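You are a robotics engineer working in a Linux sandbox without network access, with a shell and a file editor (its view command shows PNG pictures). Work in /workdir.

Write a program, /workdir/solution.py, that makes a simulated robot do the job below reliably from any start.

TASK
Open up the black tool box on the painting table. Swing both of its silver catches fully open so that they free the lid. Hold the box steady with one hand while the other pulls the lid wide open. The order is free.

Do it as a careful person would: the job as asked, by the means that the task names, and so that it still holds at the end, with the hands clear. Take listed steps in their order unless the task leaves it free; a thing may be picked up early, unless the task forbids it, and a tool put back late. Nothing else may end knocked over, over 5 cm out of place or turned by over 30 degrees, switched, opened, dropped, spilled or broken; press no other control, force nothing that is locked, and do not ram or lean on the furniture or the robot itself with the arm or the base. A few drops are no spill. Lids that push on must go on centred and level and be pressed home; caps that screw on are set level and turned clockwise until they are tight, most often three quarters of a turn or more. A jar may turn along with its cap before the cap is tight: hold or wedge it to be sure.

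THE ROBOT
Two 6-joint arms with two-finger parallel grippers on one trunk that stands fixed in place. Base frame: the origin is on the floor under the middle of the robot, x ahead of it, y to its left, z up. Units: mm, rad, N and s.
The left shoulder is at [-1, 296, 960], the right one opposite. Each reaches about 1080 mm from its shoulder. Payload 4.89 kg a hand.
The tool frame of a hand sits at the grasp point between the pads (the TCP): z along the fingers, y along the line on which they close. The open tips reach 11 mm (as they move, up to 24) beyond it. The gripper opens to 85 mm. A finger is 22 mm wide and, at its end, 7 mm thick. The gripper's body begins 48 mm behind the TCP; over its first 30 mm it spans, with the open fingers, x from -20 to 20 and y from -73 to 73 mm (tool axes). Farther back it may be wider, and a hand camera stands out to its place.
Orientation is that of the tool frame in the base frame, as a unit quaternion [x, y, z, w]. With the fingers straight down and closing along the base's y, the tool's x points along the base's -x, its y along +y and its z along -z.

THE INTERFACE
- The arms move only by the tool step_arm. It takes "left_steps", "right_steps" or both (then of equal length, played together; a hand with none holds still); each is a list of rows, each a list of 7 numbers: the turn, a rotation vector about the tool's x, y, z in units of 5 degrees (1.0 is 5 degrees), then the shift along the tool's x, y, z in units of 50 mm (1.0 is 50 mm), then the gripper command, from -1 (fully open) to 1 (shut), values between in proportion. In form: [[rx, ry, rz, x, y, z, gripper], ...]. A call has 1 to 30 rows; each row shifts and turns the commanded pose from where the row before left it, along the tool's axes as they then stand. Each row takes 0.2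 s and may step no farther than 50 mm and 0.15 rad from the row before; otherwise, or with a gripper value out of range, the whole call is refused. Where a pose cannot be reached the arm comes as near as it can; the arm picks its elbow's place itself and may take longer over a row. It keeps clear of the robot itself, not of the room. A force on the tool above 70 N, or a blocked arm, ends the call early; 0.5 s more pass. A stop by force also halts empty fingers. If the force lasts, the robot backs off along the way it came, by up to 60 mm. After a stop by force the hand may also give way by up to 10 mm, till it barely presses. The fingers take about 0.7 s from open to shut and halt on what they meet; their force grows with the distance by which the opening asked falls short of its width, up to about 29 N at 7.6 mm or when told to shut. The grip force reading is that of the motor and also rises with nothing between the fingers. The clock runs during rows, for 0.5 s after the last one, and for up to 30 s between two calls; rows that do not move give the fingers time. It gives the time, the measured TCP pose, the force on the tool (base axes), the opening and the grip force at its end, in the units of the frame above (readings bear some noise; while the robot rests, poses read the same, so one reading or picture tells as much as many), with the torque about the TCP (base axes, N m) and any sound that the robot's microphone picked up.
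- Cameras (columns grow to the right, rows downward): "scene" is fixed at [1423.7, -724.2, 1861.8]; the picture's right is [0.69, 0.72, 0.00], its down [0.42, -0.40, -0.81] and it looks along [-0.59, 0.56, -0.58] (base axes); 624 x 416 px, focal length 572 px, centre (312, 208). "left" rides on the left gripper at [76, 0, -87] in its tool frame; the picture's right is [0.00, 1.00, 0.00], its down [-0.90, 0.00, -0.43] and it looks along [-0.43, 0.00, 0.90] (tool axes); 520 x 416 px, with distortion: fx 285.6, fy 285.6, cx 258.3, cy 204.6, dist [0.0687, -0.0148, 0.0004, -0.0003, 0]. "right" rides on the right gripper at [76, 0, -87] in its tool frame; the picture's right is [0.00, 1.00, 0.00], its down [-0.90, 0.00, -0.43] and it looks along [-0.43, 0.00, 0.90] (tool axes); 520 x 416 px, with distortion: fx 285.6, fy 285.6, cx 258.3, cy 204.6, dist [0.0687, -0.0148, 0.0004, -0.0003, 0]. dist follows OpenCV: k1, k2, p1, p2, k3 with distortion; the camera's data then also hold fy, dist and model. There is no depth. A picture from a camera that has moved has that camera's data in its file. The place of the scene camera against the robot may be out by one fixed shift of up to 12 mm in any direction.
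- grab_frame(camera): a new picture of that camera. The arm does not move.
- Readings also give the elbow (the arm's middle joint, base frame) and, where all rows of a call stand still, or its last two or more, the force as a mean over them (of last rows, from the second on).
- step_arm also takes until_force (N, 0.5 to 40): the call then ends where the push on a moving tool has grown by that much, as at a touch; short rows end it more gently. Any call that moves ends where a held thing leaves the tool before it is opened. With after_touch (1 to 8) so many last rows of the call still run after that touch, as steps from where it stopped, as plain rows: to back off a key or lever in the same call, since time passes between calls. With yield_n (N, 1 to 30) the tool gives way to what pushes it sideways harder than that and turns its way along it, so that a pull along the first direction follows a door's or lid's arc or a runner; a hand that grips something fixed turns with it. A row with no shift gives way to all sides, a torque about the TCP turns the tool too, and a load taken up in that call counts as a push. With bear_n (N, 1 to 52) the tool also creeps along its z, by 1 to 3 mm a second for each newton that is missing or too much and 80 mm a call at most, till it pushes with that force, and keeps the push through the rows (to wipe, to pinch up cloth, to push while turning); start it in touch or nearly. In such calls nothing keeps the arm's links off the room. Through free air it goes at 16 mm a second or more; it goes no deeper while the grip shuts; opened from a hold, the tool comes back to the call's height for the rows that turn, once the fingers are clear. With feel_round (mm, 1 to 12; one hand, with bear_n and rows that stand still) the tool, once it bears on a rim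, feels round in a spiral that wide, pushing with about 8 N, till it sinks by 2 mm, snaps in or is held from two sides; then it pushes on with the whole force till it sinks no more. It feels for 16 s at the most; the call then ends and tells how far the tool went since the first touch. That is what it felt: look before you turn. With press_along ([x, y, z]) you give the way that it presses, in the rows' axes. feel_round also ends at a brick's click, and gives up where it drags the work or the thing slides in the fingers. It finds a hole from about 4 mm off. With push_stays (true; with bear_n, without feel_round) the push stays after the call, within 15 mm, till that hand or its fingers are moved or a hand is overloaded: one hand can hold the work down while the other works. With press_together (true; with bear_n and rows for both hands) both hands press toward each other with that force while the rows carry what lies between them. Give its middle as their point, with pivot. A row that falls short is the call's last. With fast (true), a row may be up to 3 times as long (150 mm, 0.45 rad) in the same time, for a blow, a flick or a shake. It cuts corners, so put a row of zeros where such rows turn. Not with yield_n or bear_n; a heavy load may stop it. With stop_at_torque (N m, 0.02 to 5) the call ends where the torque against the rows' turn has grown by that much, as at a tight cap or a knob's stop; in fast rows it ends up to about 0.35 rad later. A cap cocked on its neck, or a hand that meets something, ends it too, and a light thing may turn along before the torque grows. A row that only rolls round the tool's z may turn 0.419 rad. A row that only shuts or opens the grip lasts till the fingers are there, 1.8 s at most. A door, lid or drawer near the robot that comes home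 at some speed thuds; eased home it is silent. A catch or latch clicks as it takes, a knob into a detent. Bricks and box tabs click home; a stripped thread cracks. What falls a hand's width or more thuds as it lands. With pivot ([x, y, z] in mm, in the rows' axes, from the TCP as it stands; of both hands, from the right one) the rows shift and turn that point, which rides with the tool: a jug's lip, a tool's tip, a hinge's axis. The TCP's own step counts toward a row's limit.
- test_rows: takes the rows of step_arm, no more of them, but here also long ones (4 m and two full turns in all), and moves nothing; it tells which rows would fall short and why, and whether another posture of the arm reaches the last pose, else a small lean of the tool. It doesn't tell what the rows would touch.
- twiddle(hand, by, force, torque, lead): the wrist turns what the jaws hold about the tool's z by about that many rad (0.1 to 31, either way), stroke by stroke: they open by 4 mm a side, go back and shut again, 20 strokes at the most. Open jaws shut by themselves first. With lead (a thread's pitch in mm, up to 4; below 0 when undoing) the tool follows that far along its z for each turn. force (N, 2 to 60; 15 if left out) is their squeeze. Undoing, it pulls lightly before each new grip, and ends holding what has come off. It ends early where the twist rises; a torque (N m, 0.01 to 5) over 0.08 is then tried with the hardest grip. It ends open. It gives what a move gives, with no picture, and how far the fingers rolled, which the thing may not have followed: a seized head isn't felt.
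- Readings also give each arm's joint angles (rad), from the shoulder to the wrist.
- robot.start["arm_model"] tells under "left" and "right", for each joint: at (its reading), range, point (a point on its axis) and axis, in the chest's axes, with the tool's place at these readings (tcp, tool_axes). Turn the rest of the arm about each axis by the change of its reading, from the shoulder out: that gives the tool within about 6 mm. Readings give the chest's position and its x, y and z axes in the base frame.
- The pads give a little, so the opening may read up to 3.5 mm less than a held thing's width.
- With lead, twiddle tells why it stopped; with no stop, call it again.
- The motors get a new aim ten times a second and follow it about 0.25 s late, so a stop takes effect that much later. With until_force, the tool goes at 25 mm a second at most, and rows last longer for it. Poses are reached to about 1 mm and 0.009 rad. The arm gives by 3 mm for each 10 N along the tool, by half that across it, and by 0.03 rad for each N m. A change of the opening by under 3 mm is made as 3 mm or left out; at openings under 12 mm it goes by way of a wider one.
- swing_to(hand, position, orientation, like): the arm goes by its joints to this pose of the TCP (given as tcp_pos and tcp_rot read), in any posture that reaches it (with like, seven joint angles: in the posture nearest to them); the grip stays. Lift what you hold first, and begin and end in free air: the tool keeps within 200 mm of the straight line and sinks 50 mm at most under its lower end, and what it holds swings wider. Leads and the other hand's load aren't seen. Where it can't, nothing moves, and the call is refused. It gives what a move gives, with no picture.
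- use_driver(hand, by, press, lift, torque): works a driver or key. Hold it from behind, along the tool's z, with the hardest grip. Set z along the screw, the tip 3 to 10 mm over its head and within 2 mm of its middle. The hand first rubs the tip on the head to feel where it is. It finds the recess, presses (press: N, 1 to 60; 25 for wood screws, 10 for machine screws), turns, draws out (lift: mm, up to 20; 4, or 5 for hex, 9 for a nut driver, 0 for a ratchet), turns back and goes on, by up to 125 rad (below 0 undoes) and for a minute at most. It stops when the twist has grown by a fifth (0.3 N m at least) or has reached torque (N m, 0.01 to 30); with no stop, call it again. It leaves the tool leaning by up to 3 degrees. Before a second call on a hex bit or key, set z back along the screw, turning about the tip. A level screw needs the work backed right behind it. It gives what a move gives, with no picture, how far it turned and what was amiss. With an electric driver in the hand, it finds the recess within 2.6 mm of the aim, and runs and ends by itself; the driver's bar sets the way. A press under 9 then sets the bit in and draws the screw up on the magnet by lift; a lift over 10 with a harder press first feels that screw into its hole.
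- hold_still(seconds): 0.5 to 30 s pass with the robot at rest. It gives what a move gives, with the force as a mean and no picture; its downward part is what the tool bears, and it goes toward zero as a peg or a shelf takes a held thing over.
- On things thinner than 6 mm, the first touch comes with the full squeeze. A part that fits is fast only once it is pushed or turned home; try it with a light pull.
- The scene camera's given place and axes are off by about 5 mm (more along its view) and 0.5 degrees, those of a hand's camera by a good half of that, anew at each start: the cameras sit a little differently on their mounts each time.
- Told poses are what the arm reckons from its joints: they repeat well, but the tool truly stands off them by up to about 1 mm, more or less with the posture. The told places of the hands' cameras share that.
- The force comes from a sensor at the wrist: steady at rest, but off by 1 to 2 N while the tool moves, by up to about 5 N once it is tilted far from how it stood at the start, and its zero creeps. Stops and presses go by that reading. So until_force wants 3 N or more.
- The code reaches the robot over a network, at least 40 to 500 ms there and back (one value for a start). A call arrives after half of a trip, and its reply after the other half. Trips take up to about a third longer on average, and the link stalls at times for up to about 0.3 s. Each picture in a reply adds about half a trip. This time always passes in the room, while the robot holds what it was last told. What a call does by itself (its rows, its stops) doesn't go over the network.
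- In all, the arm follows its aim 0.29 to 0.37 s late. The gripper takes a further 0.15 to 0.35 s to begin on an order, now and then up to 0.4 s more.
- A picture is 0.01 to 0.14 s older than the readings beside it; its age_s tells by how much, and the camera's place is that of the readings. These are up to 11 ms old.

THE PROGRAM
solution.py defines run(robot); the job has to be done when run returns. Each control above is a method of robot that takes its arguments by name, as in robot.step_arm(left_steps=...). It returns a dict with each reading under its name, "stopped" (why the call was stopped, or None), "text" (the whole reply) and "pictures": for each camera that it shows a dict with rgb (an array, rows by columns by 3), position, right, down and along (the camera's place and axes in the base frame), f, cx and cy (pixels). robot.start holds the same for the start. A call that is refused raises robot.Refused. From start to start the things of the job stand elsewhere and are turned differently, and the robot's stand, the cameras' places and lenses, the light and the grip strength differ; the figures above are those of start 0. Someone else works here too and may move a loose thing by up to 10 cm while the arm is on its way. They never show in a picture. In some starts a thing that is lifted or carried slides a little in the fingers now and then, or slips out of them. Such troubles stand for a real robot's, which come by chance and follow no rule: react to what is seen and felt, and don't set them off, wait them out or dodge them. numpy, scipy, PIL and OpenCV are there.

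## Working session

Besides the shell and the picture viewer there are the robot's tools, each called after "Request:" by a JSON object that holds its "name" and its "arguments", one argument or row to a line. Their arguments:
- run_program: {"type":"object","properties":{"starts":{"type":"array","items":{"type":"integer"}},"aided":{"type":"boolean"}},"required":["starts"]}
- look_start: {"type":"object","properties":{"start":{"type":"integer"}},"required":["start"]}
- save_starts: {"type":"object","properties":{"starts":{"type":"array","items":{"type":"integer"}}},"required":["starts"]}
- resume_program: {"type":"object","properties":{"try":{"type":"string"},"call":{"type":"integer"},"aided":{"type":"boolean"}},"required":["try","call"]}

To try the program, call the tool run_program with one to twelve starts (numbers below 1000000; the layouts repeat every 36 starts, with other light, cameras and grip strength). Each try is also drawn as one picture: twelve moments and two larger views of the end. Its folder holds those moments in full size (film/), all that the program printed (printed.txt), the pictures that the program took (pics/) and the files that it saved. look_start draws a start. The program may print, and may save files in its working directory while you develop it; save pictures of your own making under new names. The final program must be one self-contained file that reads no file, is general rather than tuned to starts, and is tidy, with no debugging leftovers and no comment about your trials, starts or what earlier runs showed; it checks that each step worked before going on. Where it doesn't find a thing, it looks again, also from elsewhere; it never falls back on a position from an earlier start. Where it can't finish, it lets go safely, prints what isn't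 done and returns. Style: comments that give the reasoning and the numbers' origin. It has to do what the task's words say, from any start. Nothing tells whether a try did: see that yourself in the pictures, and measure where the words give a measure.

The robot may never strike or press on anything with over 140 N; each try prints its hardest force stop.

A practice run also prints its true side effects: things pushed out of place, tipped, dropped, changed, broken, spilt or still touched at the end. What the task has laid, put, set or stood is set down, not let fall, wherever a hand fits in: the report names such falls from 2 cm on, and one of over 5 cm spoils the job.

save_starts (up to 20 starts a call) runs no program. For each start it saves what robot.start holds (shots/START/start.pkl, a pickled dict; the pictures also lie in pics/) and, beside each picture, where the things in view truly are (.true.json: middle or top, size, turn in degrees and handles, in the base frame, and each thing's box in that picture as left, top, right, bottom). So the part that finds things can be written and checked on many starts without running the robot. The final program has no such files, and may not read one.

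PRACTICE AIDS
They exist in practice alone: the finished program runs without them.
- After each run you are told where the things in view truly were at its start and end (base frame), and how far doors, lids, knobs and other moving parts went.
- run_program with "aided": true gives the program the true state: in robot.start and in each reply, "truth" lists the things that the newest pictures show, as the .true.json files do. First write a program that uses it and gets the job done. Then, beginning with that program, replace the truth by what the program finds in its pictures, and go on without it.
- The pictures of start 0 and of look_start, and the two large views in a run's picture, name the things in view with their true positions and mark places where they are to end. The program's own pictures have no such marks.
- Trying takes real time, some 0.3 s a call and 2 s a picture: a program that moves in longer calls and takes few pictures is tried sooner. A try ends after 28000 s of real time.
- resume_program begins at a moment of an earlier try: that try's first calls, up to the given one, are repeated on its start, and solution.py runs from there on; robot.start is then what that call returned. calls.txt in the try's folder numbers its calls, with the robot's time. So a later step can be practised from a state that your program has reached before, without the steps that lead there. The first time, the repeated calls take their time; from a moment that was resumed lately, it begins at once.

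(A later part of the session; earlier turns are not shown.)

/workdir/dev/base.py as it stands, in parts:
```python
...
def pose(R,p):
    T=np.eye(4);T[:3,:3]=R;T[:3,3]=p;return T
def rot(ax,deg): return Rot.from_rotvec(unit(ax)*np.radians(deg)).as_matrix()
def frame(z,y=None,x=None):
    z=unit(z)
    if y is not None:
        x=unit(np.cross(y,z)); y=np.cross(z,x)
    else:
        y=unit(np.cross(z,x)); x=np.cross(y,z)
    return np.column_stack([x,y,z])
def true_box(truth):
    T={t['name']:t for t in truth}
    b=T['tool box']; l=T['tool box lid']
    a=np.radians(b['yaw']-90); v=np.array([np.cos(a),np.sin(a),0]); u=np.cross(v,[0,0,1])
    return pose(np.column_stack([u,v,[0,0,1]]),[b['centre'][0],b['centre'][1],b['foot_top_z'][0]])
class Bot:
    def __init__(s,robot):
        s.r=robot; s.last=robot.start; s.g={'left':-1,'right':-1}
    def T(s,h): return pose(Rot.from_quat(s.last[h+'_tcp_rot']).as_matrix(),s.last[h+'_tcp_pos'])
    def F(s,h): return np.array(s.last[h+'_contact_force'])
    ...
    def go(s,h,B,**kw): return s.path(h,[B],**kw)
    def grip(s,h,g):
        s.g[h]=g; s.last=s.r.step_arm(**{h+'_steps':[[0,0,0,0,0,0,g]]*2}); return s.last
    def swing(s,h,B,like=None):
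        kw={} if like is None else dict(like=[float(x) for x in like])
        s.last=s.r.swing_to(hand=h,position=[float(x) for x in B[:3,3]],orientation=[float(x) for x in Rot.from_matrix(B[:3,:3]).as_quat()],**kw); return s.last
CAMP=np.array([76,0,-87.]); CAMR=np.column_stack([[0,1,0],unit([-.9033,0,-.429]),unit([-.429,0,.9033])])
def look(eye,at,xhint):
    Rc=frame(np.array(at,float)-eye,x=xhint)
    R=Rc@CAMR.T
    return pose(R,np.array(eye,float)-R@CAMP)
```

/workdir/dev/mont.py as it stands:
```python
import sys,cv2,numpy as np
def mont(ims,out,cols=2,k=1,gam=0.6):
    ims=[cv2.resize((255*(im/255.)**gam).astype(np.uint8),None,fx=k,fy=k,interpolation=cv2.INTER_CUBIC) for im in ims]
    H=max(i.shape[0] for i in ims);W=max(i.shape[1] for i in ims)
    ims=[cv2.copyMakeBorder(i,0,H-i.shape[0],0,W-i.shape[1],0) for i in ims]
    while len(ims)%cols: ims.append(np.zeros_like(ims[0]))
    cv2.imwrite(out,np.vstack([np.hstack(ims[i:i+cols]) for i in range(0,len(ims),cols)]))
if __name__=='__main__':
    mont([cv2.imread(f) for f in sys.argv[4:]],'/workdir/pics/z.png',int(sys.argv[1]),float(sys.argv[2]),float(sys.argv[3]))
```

View /workdir/pics/z.png

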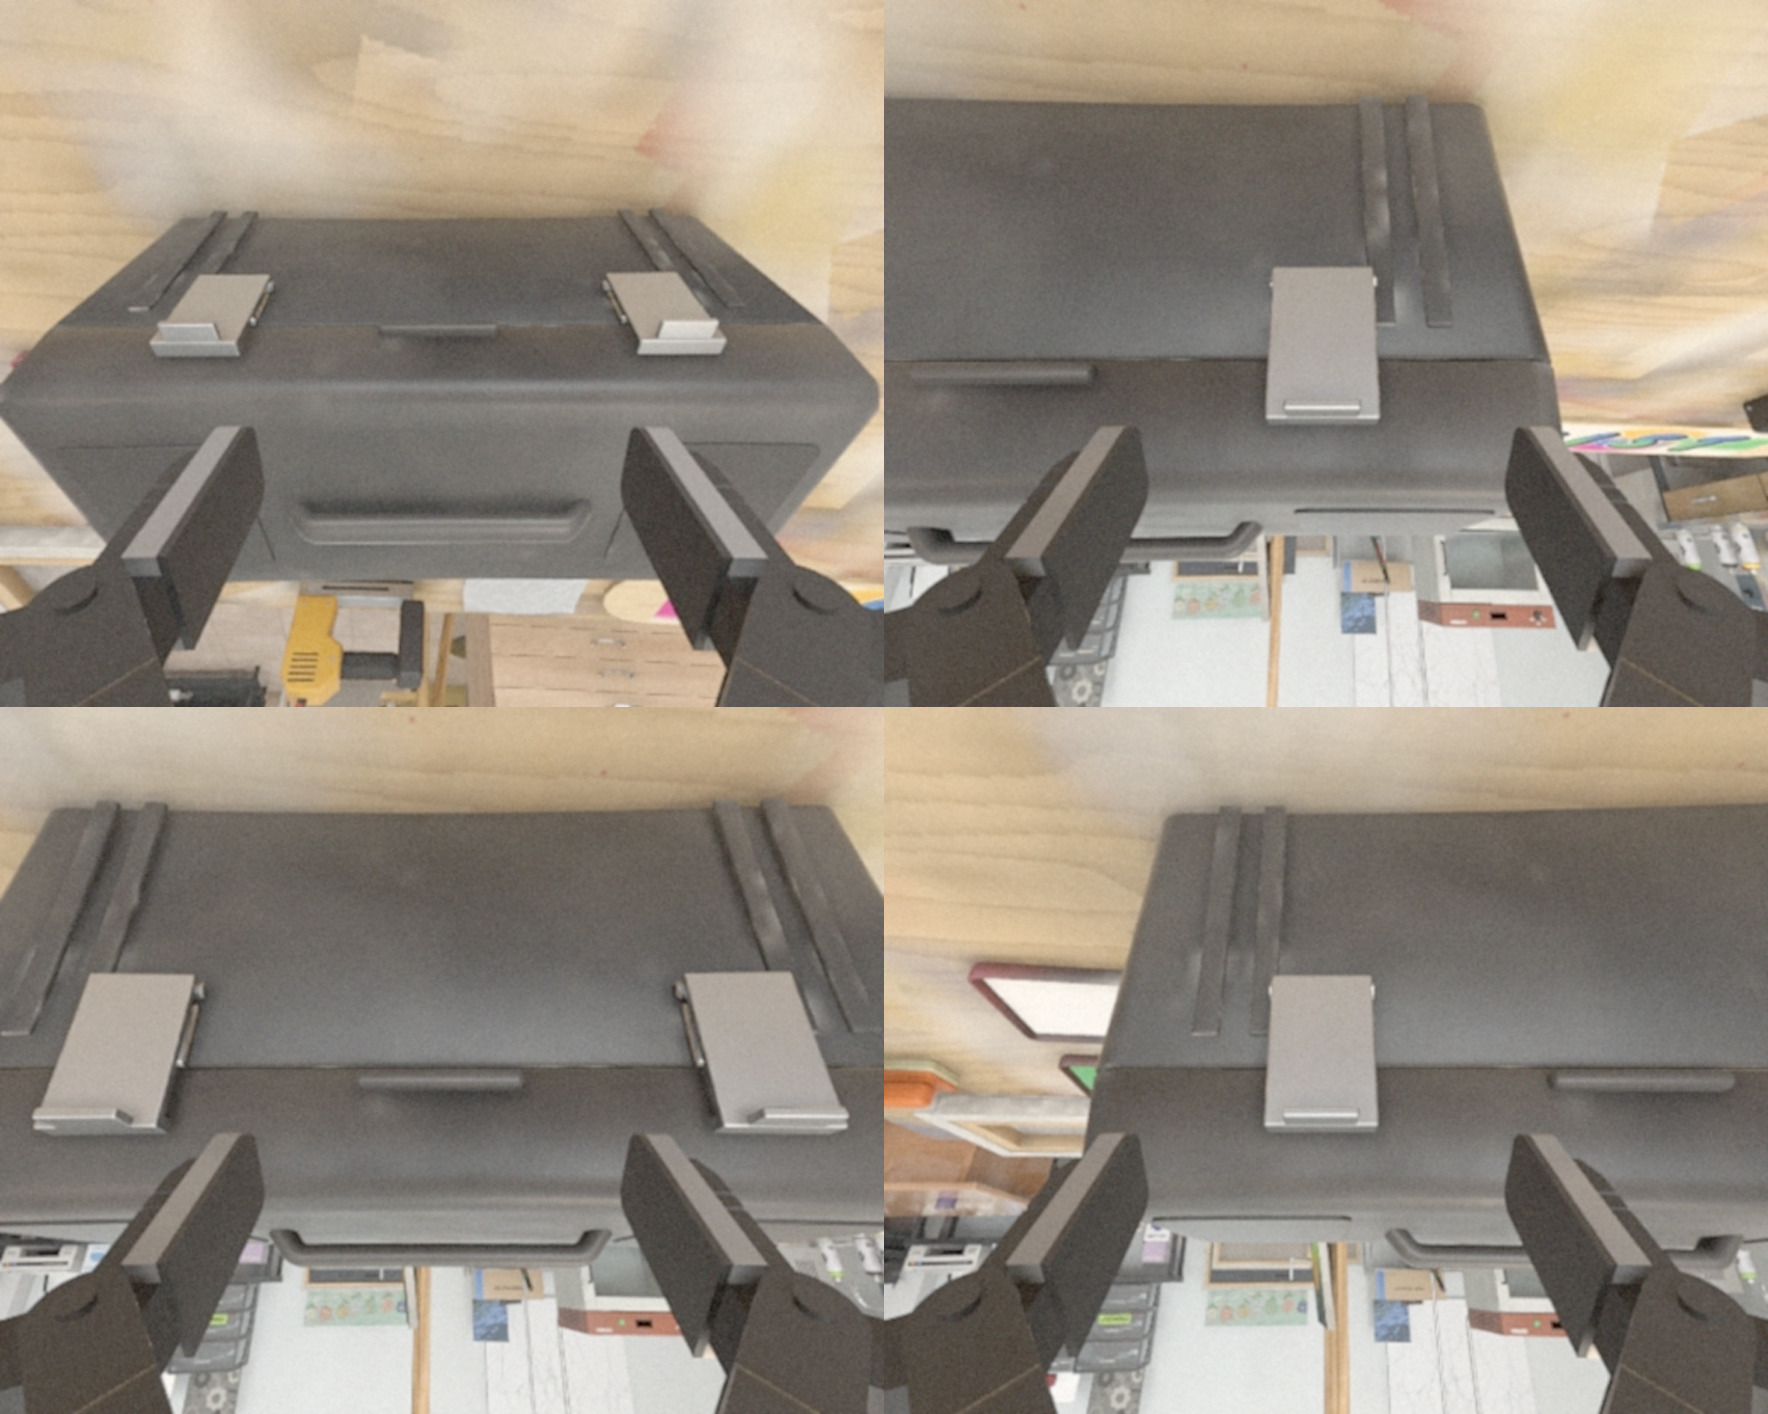

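```bash
cd /workdir; cat > dev/kin.py <<'E'
LO=np.array([-2.967,-1.658,0.035,-1.152,-2.967,-3.054]);HI=np.array([2.967,1.955,2.862,4.765,2.967,3.054])
BASE=np.array([60,-420,960.]); Z=np.array([0,0,1.])
def mir(h): return np.array([1,1. if h=='right' else -1,1])
def fk(h,q):
    q=np.asarray(q,float); e=np.array([np.cos(q[0]),np.sin(q[0]),0]); n=np.array([-e[1],e[0],0])
    el=BASE+425*(np.sin(q[1])*e+np.cos(q[1])*Z)+7*n
    w1=el+392*(np.sin(q[1]+q[2])*e+np.cos(q[1]+q[2])*Z); w2=w1+127*n
    t=q[1]+q[2]-q[3]; a=np.cos(t)*e-np.sin(t)*Z; d0=-np.sin(t)*e-np.cos(t)*Z
    d=d0*np.sin(q[4])+n*np.cos(q[4]); w3=w2+100*a
    x=-a*np.cos(q[5])-np.cross(d,a)*np.sin(q[5]); m=mir(h)
    return pose(frame(d*m,x=x*m),(w3+242*d)*m)
def ik(h,T,flip=1):
    m=mir(h); p=T[:3,3]*m; d=T[:3,2]*m; x=T[:3,0]*m
    w=p-242*d-BASE; r=np.hypot(w[0],w[1])
    if r<140: return None
    q1=np.arctan2(w[1],w[0])-np.arcsin(134/r); e=np.array([np.cos(q1),np.sin(q1),0]); n=np.array([-e[1],e[0],0])
    q5=flip*np.arccos(np.clip(d@n,-1,1)); t=np.arctan2(-flip*(d@e),-flip*d[2]); a=np.cos(t)*e-np.sin(t)*Z
    w1=w-100*a; X,H=w1@e,w1[2]; c=(X*X+H*H-425**2-392**2)/(2*425*392)
    if abs(c)>1: return None
    q3=np.arccos(c); q2=np.arctan2(X,H)-np.arctan2(392*np.sin(q3),425+392*c)
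    q4=(q2+q3-t+1.335)%(2*np.pi)-1.335
    q6=np.arctan2(-x@np.cross(d,a),-x@a)
    q=np.array([q1,q2,q3,q4,q5,q6])
    return q if (q>LO).all() and (q<HI).all() else None
def q6(r,h): return np.delete(r[h+'_joint angles'],2)
def q7(q): return np.insert(q,2,0)
E
cat > dev/t.py <<'E'
exec(open('dev/base.py').read());exec(open('dev/kin.py').read())
np.set_printoptions(precision=3)
for h,q,p,r in [('right',[0.197, 0.056, 1.906, 2.646, 1.639, 0.086],[641.3, -184.5, 1111.1],[-0.041, 0.941, 0.015, 0.337]),('left',[0.59, 0.14, 0.827, 0.967, 1.571, 0.59],[385.7, 40.4, 1361.6],[0,1,0,0]),('right',[-0.089, -0.024, 1.986, 2.641, 1.463, -0.136],[653.1, -311.6, 1111.0],[-0.04, 0.941, 0.014, 0.336])]:
    T=fk(h,q);print(T[:3,3]-p,Rot.from_matrix(T[:3,:3]).as_quat(),r,ik(h,T)-q)
E
python3 dev/t.py
python3 - <<'E'
import re
s=open('/workdir/dev/base.py').read()
s=s.replace("""    a=np.radians(b['yaw']-90); v=""","""    a=np.radians(b['yaw']-90)
    if len(T)>=4 and abs(b['tilt'])<1:
        d=np.array(T['right tool box catch']['pivot'])-T['left tool box catch']['pivot']; e=np.mean([T['right tool box catch']['pivot'],T['left tool box catch']['pivot']],0)-l['pivot']
        a=np.angle(complex(d[0],d[1])*-1j+complex(e[0],e[1]))
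    v=""")
open('/workdir/dev/base.py','w').write(s)
E
cat > dev/e1.py <<'E'
def run(robot):
    b=Bot(robot); B=true_box(robot.start['truth']); print(B)
    pics=[]
    def shot(h,eye,at,xh):
        T=B@look(np.array(eye,float),at,xh)
        q=ik(h,T); print(q)
        if q is None: return
        try:
            r=b.go(h,T)
        except robot.Refused as e:
            print('refused',e);return
        print(b.T(h)[:3,3]-T[:3,3], q6(r,h),r['stopped'], list(r.get('pictures',{})))
        r=robot.grab_frame(camera=h); pics.append(r['pictures'][h])
        r=robot.grab_frame(camera='scene'); pics.append(r['pictures']['scene'])
    h='left'
    print(np.linalg.inv(B)@b.T(h))
    shot(h,[-300,130,420],[-129,110,180],[0,1,0])
    shot(h,[-129,125,420],[-129,110,180],[0,1,0])
    shot(h,[-129,125,350],[-129,110,180],[0,1,0])
    shot(h,[0,115,420],[0,110,180],[0,1,0])
    shot(h,[0,0,500],[0,0,180],[0,1,0])
    shot(h,[-370,130,300],[-129,110,180],[0,1,0])
    shot(h,[-400,115,190],[-129,110,190],[0,1,0])
    shot(h,[-400,0,250],[-129,0,230],[0,1,0])
    shot(h,[-400,-110,190],[-129,-110,190],[0,1,0])
    pickle.dump((B,pics),open('pics.pkl','wb'))
E
cat dev/base.py dev/kin.py dev/e1.py > solution.py
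```

```text
[ 0.022  0.351 -0.173] [-0.041  0.941  0.015  0.336] [-0.041, 0.941, 0.015, 0.337] [-0. -0.  0. -0.  0. -0.]
[ 0.284  0.132 -0.192] [-0.  1.  0.  0.] [0, 1, 0, 0] [-0.  0. -0. -0.  0. -0.]
[-0.072 -0.647 -0.023] [-0.04   0.941  0.013  0.336] [-0.04, 0.941, 0.014, 0.336] [ 0. -0. -0. -0.  0.  0.]
```

Request:
{"name": "run_program", "arguments": {
  "starts": [4],
  "aided": true
}}

```text
start 4: the program ran to its end; ended at 15 s after 18 calls; force stops 0; side effects: none; picture: runs/005_start4/film.png
truly, at the start (base frame, mm): left tool box catch middle [891.0, 83.0, 1046.0], turned to 0.0 degrees (shut 0.0, open 70.0); right tool box catch middle [633.0, 78.0, 1046.0], turned to 0.0 degrees (shut 0.0, open 70.0); tool box middle [764.0, -32.0, 961.0], turned -179.0 degrees; tool box lid middle [764.0, -29.0, 1086.0], turned to -0.0 degrees (shut 0.0, open 105.0)
truly, at the end (base frame, mm): left tool box catch middle [891.0, 83.0, 1046.0], turned to 0.0 degrees (shut 0.0, open 70.0); right tool box catch middle [633.0, 78.0, 1046.0], turned to 0.0 degrees (shut 0.0, open 70.0); tool box middle [764.0, -32.0, 961.0], turned -179.0 degrees; tool box lid middle [764.0, -29.0, 1086.0], turned to -0.0 degrees (shut 0.0, open 105.0)
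truly, parts that move: left tool box catch turns from 0 (shut) to 70 (open) degrees: 0 at the start, 0 to 0 on the way, 0 at the end; right tool box catch turns from 0 (shut) to 70 (open) degrees: 0 at the start, 0 to 0 on the way, 0 at the end; tool box lid turns from 0 (shut) to 105 (open) degrees: -0 at the start, -0 to -0 on the way, -0 at the end
[[  1.  -0.   0. 764.]
 [  0.   1.   0. -32.]
 [ -0.   0.   1. 880.]
 [  0.   0.   0.   1.]]
[[  -1.     0.     0.  -404.6]
 [   0.     1.     0.   194.3]
 [   0.     0.    -1.   508.5]
 [   0.     0.     0.     1. ]]
[0.4 0.1 1.3 1.6 1.6 0.4]
[0.  0.4 0.5] [0.4 0.1 1.3 1.6 1.6 0.4] None []
None
[0.2 0.8 0.5 0.9 1.4 0.2]
[ 0.5 -1.  -0.4] [0.2 0.8 0.5 0.9 1.4 0.2] None []
None
None
[ 0.5 -0.1  1.9  2.4  1.8  0.4]
[-0.3 -0.6  1. ] [ 0.5 -0.1  1.9  2.4  1.8  0.4] None []
[0.7 0.1 2.2 3.3 2.2 0.4]
[-0.6  0.1 -0.2] [0.7 0.1 2.2 3.3 2.2 0.4] None []
[0.9 0.2 1.9 2.9 2.3 0.6]
[-0.9 -0.4 -0.4] [0.9 0.2 1.9 2.9 2.3 0.6] None []
[1.  0.5 1.7 3.  2.5 0.6]
[ 0.6 -0.8 -0.3] [1.  0.5 1.7 3.  2.5 0.6] None []
```

```bash
cd /workdir; cat > dev/cam.py <<'E'
def project(c,P):
    d=np.asarray(P,float)-c['position']; x=d@c['right'];y=d@c['down'];z=d@c['along']
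    x=x/z;y=y/z
    if 'dist' in c:
        k1,k2,p1,p2,k3=c['dist']; r=x*x+y*y; k=1+k1*r+k2*r*r+k3*r**3
        x,y=x*k+2*p1*x*y+p2*(r+2*x*x),y*k+p1*(r+2*y*y)+2*p2*x*y
    return np.stack([c['f']*x+c['cx'],c.get('fy',c['f'])*y+c['cy']],-1)
def tf(T,P): return np.asarray(P,float)@T[:3,:3].T+T[:3,3]
def rect(c,B,ax,val,r0,r1,res,gam=0.6,grid=10):
    # orthographic view of plane coordinate[ax]=val in the box frame
    o=[i for i in range(3) if i!=ax]
    a=np.arange(r0[0],r0[1],1/res);b=np.arange(r1[1],r1[0],-1/res)
    P=np.zeros((len(b),len(a),3));P[...,ax]=val;P[...,o[0]]=a[None];P[...,o[1]]=b[:,None]
    uv=project(c,tf(B,P)).astype(np.float32)
    im=cv2.remap(c['rgb'],uv[...,0]-.5,uv[...,1]-.5,cv2.INTER_CUBIC)
    im=(255*(im/255.)**gam).astype(np.uint8)[...,::-1].copy();ov=im.copy()
    for g in range(int(np.ceil(r0[0]/grid))*grid,r0[1],grid):
        x=int((g-r0[0])*res);cv2.line(ov,(x,0),(x,im.shape[0]),(0,255,0),1)
        if g%(2*grid)==0: cv2.putText(im,str(g),(x+2,12),0,.4,(0,0,255));cv2.putText(ov,str(g),(x+2,12),0,.4,(0,0,255))
    for g in range(int(np.ceil(r1[0]/grid))*grid,r1[1],grid):
        y=int((r1[1]-g)*res);cv2.line(ov,(0,y),(im.shape[1],y),(0,255,0),1)
        if g%(2*grid)==0: cv2.putText(im,str(g),(2,y-2),0,.4,(0,0,255));cv2.putText(ov,str(g),(2,y-2),0,.4,(0,0,255))
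    return cv2.addWeighted(im,.75,ov,.25,0)
E
cat > dev/t.py <<'E'
for f in ['base','kin','cam']: exec(open(f'dev/{f}.py').read())
from mont import mont
B,P=pickle.load(open('runs/005_start4/pics.pkl','rb'))
mont([p['rgb'][...,::-1] for p in P[0::2]]+[P[i]['rgb'][...,::-1] for i in (3,7,9)],'pics/z.png',3,1)
B2,P2=pickle.load(open('runs/004_start28/pics.pkl','rb'))
mont([rect(P[6],B,0,-151,(70,150),(110,230),6),rect(P[2],B,2,193,(-170,-90),(60,160),6),rect(P2[1],B2,1,114,(90,190),(110,230),6),
 rect(P2[2],B2,1,104,(-60,60),(130,250),5),rect(P2[2],B2,1,10,(-110,110),(180,270),2.7),rect(P[8],B,0,-228,(-120,120),(0,260),2.5)],'pics/z2.png',3,1,1)
E
PYTHONPATH=dev python3 dev/t.py
```

```text
Traceback (most recent call last):
  File "/workdir/dev/t.py", line 1, in <module>
    for f in ['base','kin','cam']: exec(open(f'dev/{f}.py').read())
                                   ~~~~^^^^^^^^^^^^^^^^^^^^^^^^^^^^
  File "<string>", line 1, in <module>
ModuleNotFoundError: No module named 'cv2'
```

View /workdir/pics/z.png

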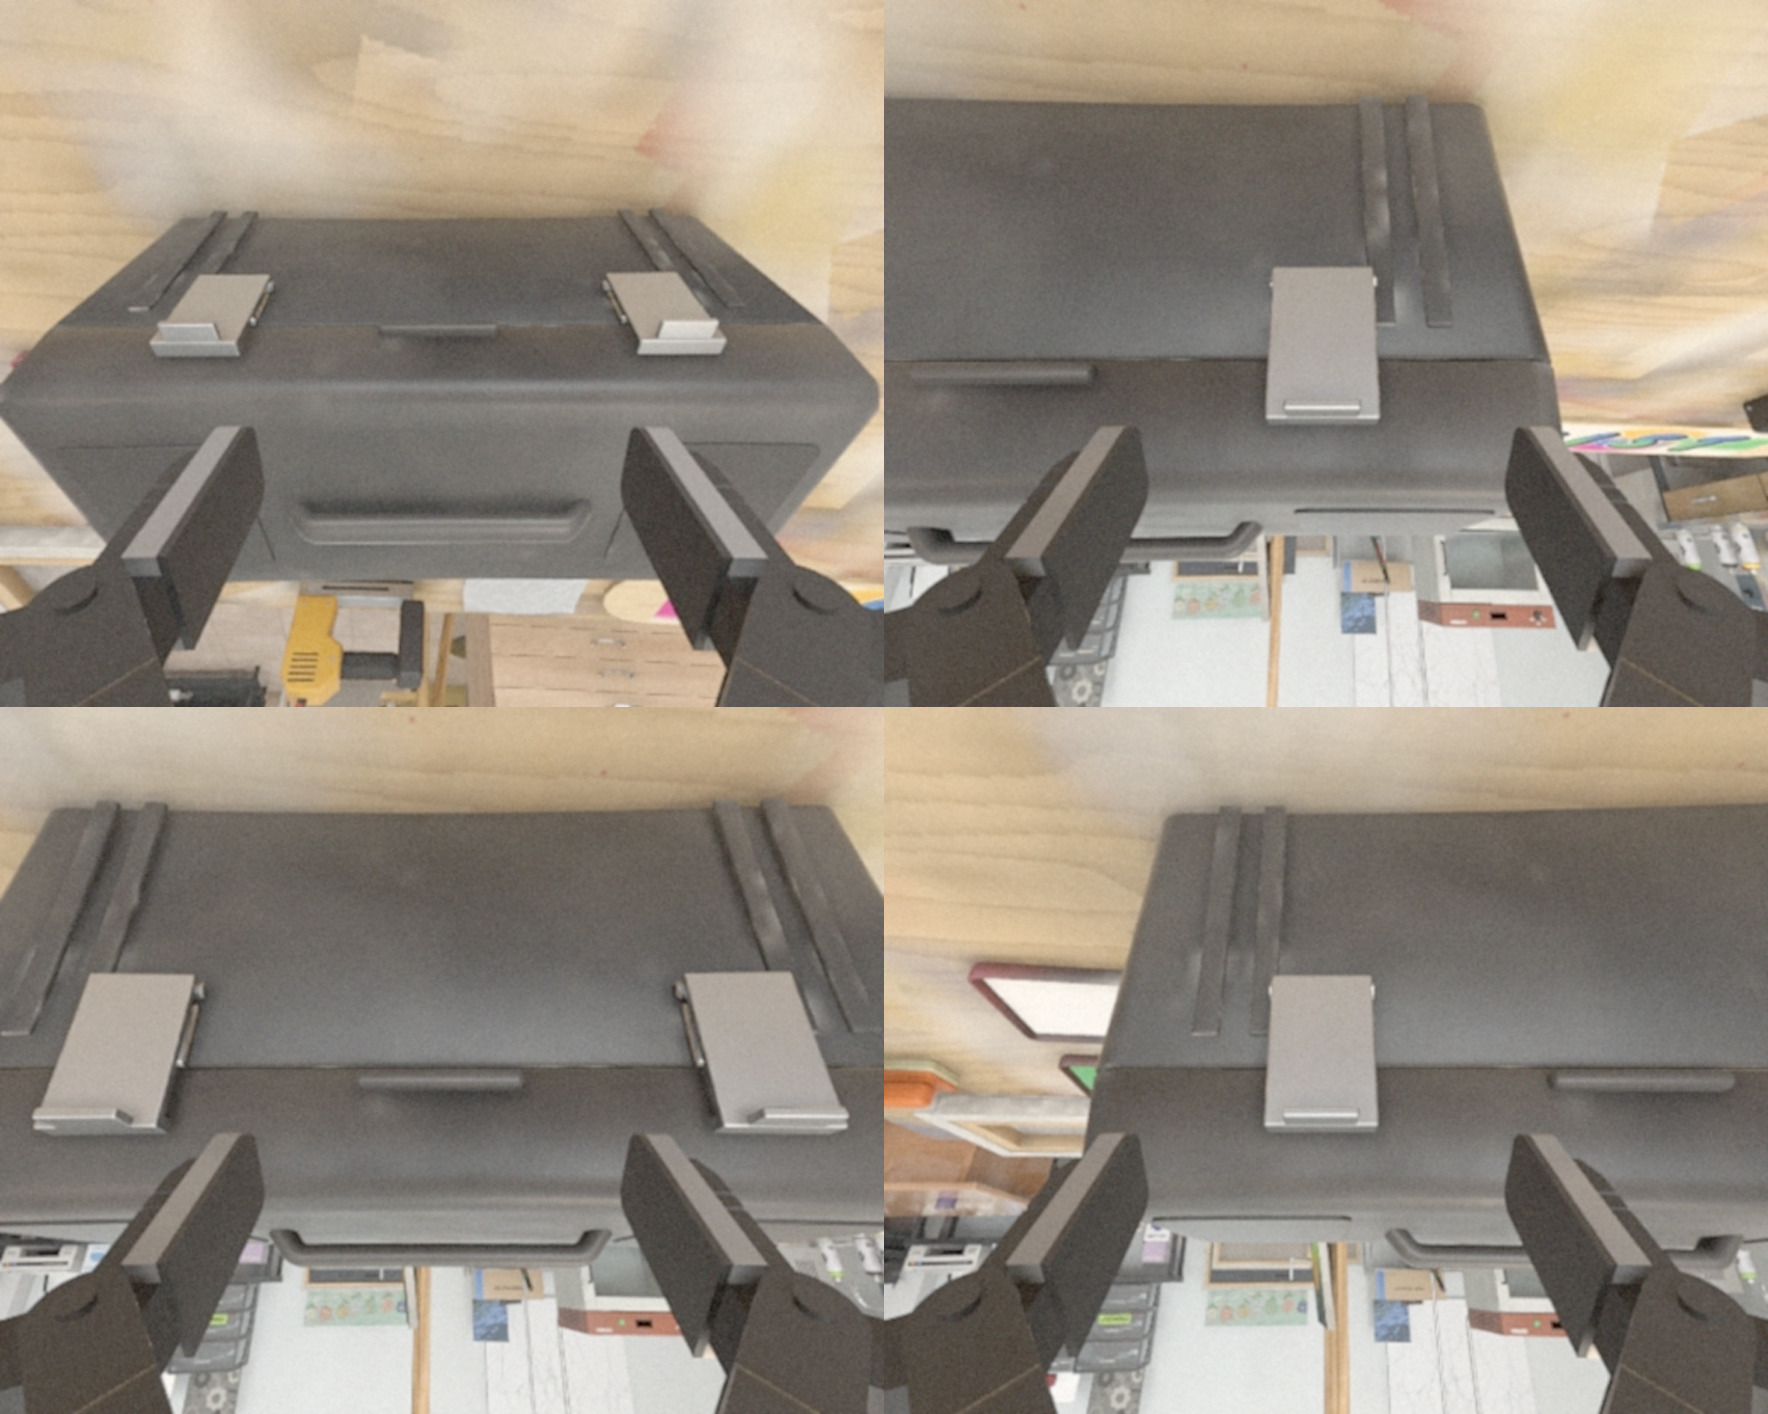

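View /workdir/pics/z2.png

```text
The path /workdir/pics/z2.png does not exist. Please provide a valid path.
```

```bash
cd /workdir; python3 dev/t.py
```

```text
(no output)
```

View /workdir/pics/z.png

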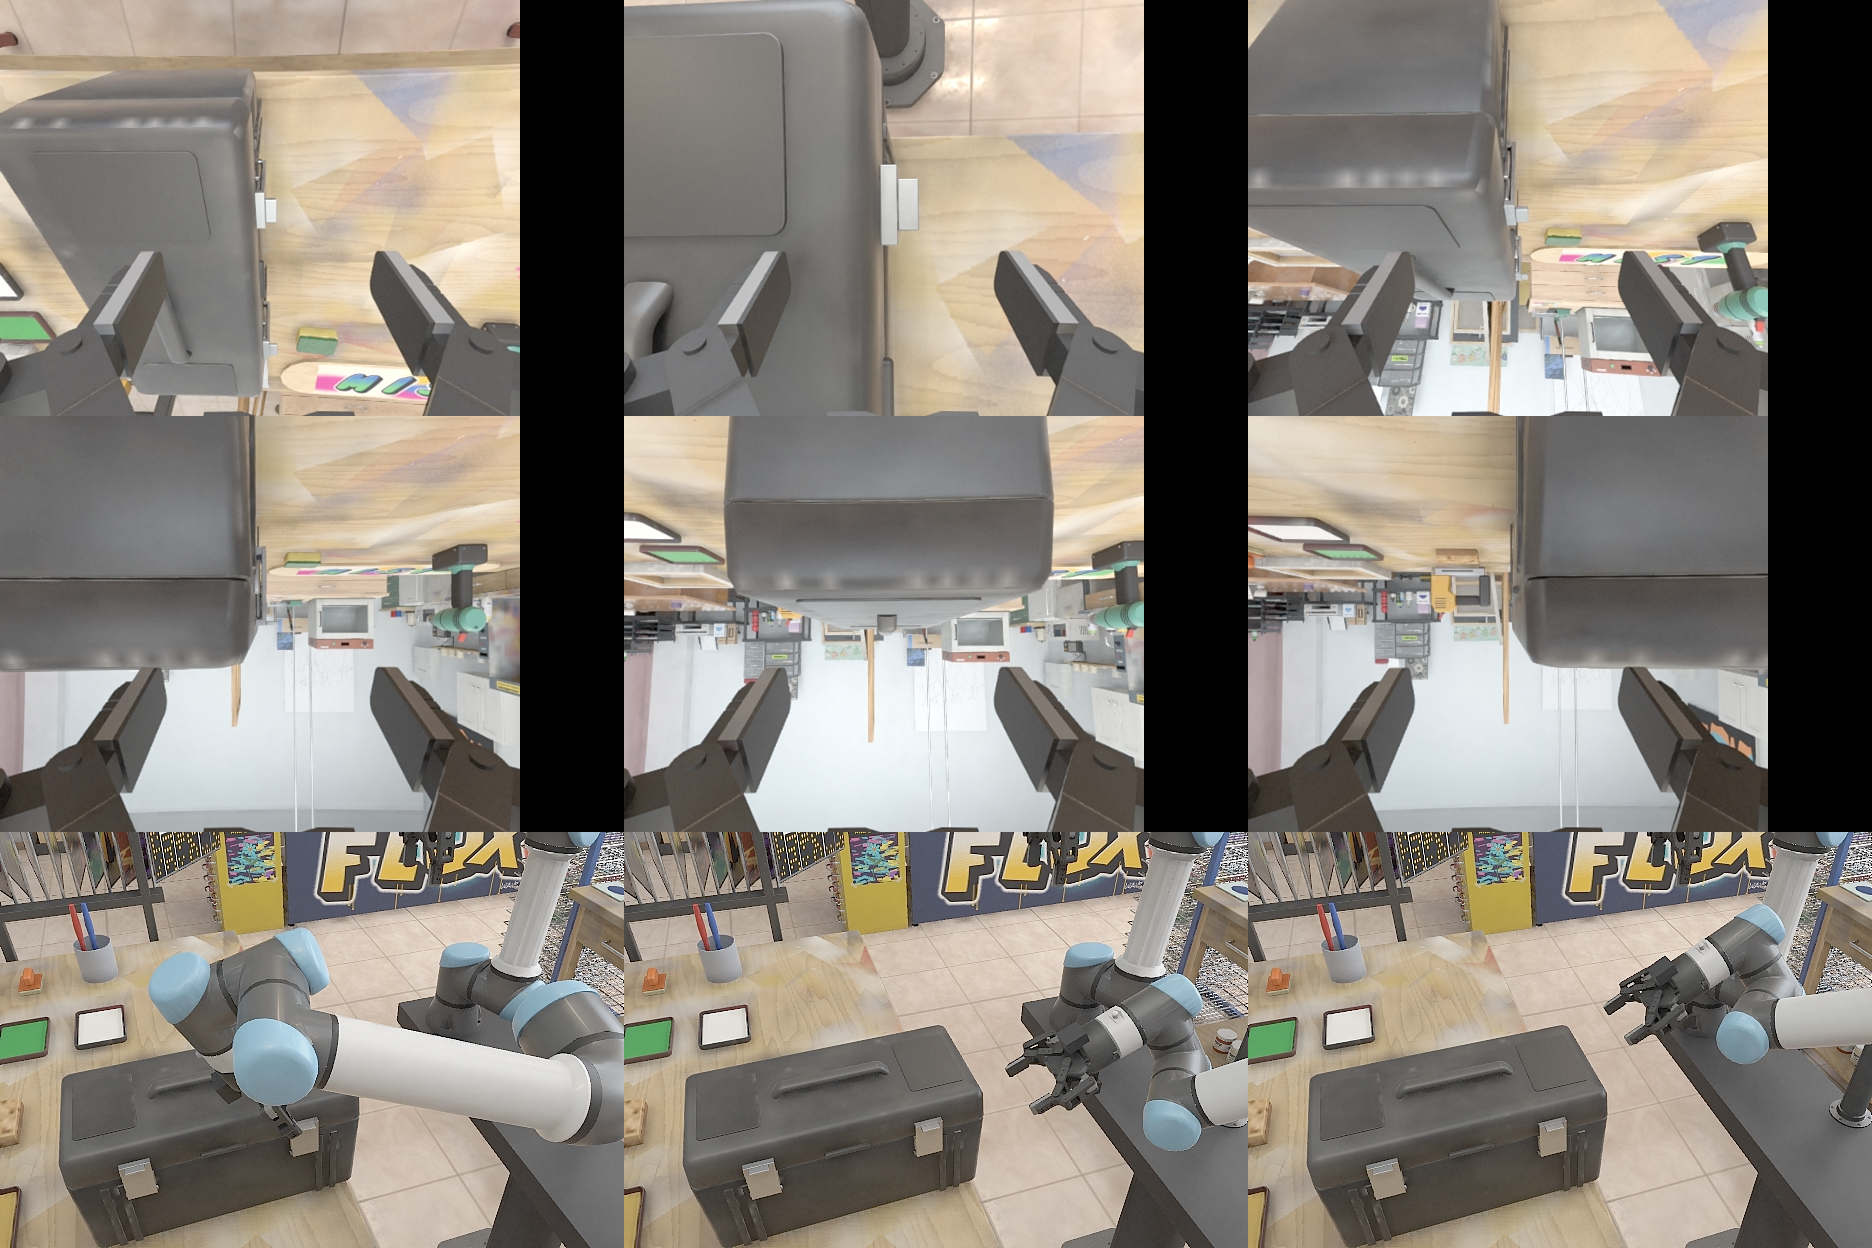

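View /workdir/pics/z2.png

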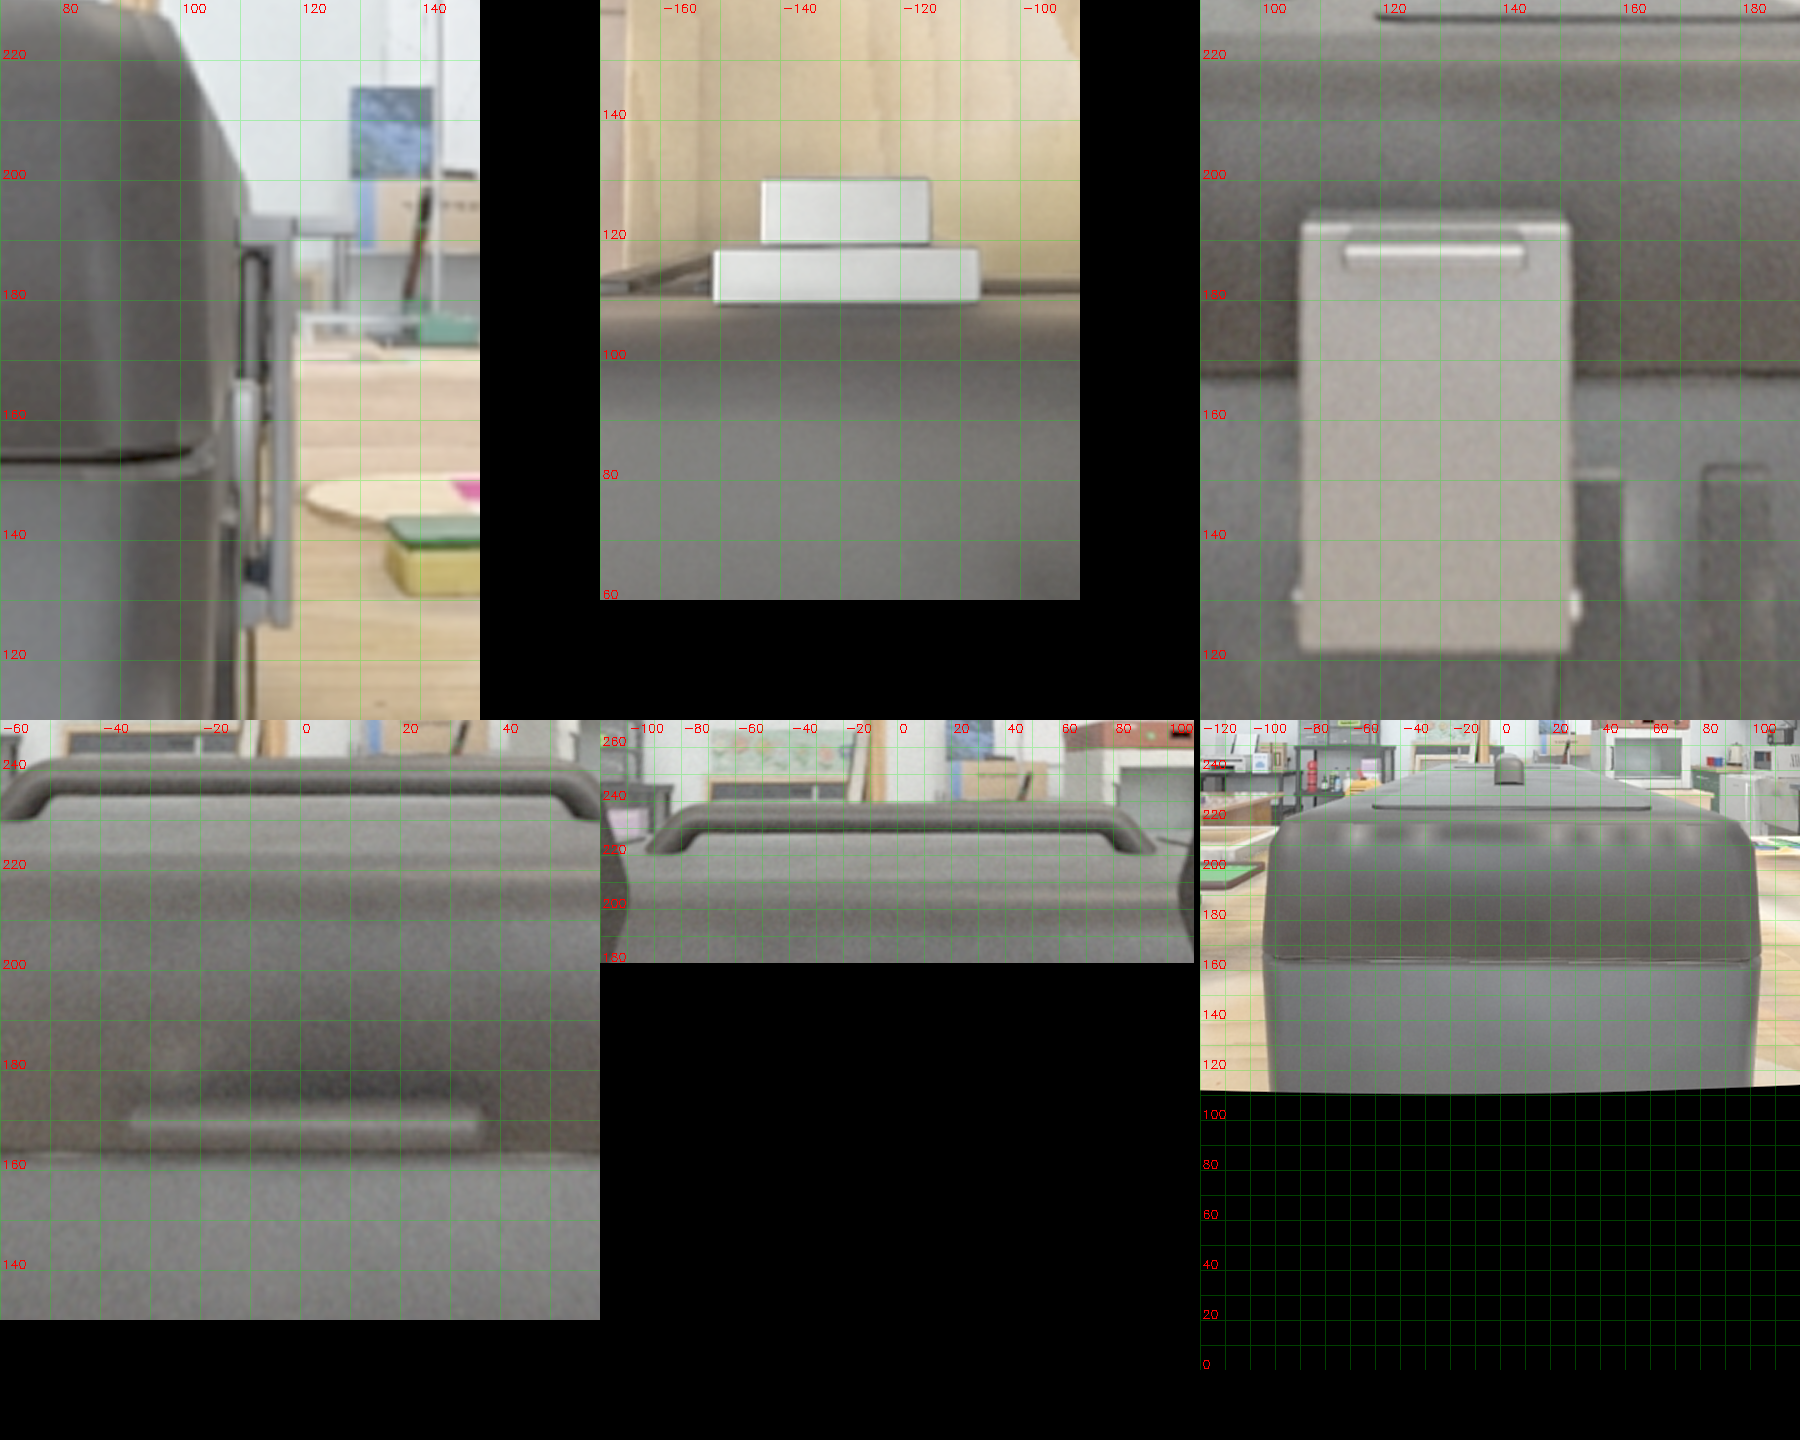

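```bash
cd /workdir; cat >> dev/base.py <<'E'
def turn_about(p,ax,deg):
    R=rot(ax,deg); return pose(R,np.array(p,float)-R@np.array(p,float))
def state(robot,cam='scene'):
    r=robot.grab_frame(camera=cam)
    return {t['name'].replace('tool box','').strip():(t.get('now') if 'now' in t else (t['centre'],t['yaw'],t['tilt'])) for t in r['truth']}
E
cat > dev/e1.py <<'E'
def run(robot):
    b=Bot(robot); B=true_box(robot.start['truth']); Bi=np.linalg.inv(B)
    h='right'
    R=frame([0,0,-1],x=[0,1,0])
    def P(u,v,z,R=R): return B@pose(R,[u,v,z])
    def rep(tag):
        print(tag,(Bi@b.T(h))[:3,3],'F',Bi[:3,:3]@b.F(h),'w',b.last[h+'_grip_width'],b.last[h+'_grasp_force'],b.last['stopped'],[l for l in b.last['text'].split('\n') if not l.startswith(('left_','right_','chest','time'))])
    b.go(h,P(0,60,330),g=1);rep('above')
    for u,v in [(0,60),(0,0),(-129,116)]:
        b.go(h,P(u,v,290))
        b.go(h,P(u,v,200),until_force=4);rep('touch')
        b.go(h,P(u,v,290))
    b.go(h,P(-129,116,260),g=-0.5)
    b.go(h,P(-129,116,198));rep('down')
    b.grip(h,1);rep('grip')
    for a in [2,4,6,8,10,14,18,22,26,30,40,50,60,65,70,75]:
        T=turn_about([0,104.5,128],[-1,0,0],a)@pose(R,[-129,116,198])
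        b.go(h,B@T) ;rep(a)
        if a in (6,14,30,60,70,75): print(state(robot))
    b.grip(h,-0.5);print(state(robot))
    T=b.T(h);T[2,3]+=60;b.go(h,T)
    # second catch: drag on the top with shut fingers
    b.go(h,P(129,116,260),g=1)
    b.go(h,P(129,116,200),until_force=4);rep('touch')
    p=(Bi@b.T(h))[:3,3]+[0,0,-24-4]
    for a in [0,2,4,6,8,10,14,18,22,26,30,40,50,60,65,70,75]:
        T=turn_about([0,104.5,128],[-1,0,0],a)@pose(R,p)
        b.go(h,P(*(T[:3,3]+[0,0,24])));rep(a)
        if a in (6,14,30,60,70,75): print(state(robot))
    T=b.T(h);T[2,3]+=120;b.go(h,T)
    print(state(robot))
E
cat dev/base.py dev/kin.py dev/e1.py > solution.py
```

```text
(no output)
```

Request:
{"name": "run_program", "arguments": {
  "starts": [28],
  "aided": true
}}

```text
start 28: the program ran to its end; ended at 69 s after 65 calls; force stops 0; side effects: none; picture: runs/006_start28/film.png
truly, at the start (base frame, mm): left tool box catch middle [703.0, -50.0, 1046.0], turned to 0.0 degrees (shut 0.0, open 70.0); right tool box catch middle [727.0, -307.0, 1046.0], turned to 0.0 degrees (shut 0.0, open 70.0); tool box middle [827.0, -168.0, 961.0], turned -85.0 degrees; tool box lid middle [824.0, -168.0, 1086.0], turned to -0.0 degrees (shut 0.0, open 105.0)
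truly, at the end (base frame, mm): left tool box catch middle [694.0, -36.0, 1046.0], turned to 0.0 degrees (shut 0.0, open 70.0); right tool box catch middle [708.0, -293.0, 1046.0], turned to 0.0 degrees (shut 0.0, open 70.0); tool box middle [813.0, -158.0, 962.0], turned -87.0 degrees; tool box lid middle [810.0, -159.0, 1086.0], turned to -0.0 degrees (shut 0.0, open 105.0)
truly, parts that move: left tool box catch turns from 0 (shut) to 70 (open) degrees: 0 at the start, 0 to 0 on the way, 0 at the end; right tool box catch turns from 0 (shut) to 70 (open) degrees: 0 at the start, 0 to 0.2 on the way, 0 at the end; tool box lid turns from 0 (shut) to 105 (open) degrees: -0 at the start, -0 to -0 on the way, -0 at the end
 joints allow a turn about the tool's z of: [2.793, -3.316]"]
6 [129.6 126.8 238.5] F [-0.  -0.3 -0.3] w 0.0 32.2 None ["right joints allow a turn about the tool's z of: [2.793, -3.316]"]
{'left  catch': 0.0, 'right  catch': 0.0, '': ([813.0, -158.0, 962.0], -87.0, 0), 'lid': -0.0}
8 [129.6 128.5 237. ] F [ 0.6 -0.5  0.3] w 0.0 32.3 None ["right joints allow a turn about the tool's z of: [2.793, -3.316]"]
10 [130.  132.4 235.7] F [-0.3  0.1  0.3] w 0.0 32.2 None ["right joints allow a turn about the tool's z of: [2.793, -3.316]"]
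14 [129.4 137.7 234.5] F [ 0.  -0.7  0.5] w 0.0 32.4 None ["right joints allow a turn about the tool's z of: [2.793, -3.316]"]
{'left  catch': 0.0, 'right  catch': 0.0, '': ([813.0, -158.0, 962.0], -87.0, 0), 'lid': -0.0}
18 [130.  143.8 231.1] F [ 0.2 -0.2  0. ] w 0.0 31.4 None ["right joints allow a turn about the tool's z of: [2.793, -3.316]"]
22 [129.5 149.1 229. ] F [ 0.  -0.6  0.3] w 0.0 32.3 None ["right joints allow a turn about the tool's z of: [2.793, -3.316]"]
26 [129.7 154.3 225.8] F [ 0.6 -0.4  0.5] w 0.0 32.4 None ["right joints allow a turn about the tool's z of: [2.793, -3.316]"]
30 [129.5 159.2 220.9] F [-0.1 -0.2  0.4] w 0.0 32.5 None ["right joints allow a turn about the tool's z of: [2.793, -3.316]"]
{'left  catch': 0.0, 'right  catch': 0.0, '': ([813.0, -158.0, 962.0], -87.0, 0), 'lid': -0.0}
40 [129.4 170.1 211. ] F [ 0.1 -0.4  0.3] w 0.0 32.5 None ["right joints allow a turn about the tool's z of: [2.793, -3.316]"]
50 [129.9 180.2 199.7] F [ 0.1 -0.6  0.5] w 0.0 32.8 None ["right joints allow a turn about the tool's z of: [2.793, -3.316]"]
60 [129.5 186.9 184. ] F [0.2 0.2 0.6] w 0.0 32.3 None ["right joints allow a turn about the tool's z of: [2.793, -3.316]"]
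{'left  catch': 0.0, 'right  catch': 0.0, '': ([813.0, -158.0, 962.0], -87.0, 0), 'lid': -0.0}
65 [130.6 189.  177.6] F [ 0.4  0.2 -0.2] w 0.0 32.5 None ["right joints allow a turn about the tool's z of: [2.793, -3.316]"]
70 [129.7 191.  170.4] F [-0.2  0.1  0.8] w 0.0 32.0 None ["right joints allow a turn about the tool's z of: [2.793, -3.316]"]
{'left  catch': 0.0, 'right  catch': 0.0, '': ([813.0, -158.0, 962.0], -87.0, 0), 'lid': -0.0}
75 [129.8 192.4 162.8] F [ 0.3 -0.1  0.2] w 0.0 32.6 None ["right joints allow a turn about the tool's z of: [2.793, -3.316]"]
{'left  catch': 0.0, 'right  catch': 0.0, '': ([813.0, -158.0, 962.0], -87.0, 0), 'lid': -0.0}
{'left  catch': 0.0, 'right  catch': 0.0, '': ([813.0, -158.0, 962.0], -87.0, 0), 'lid': -0.0}
```

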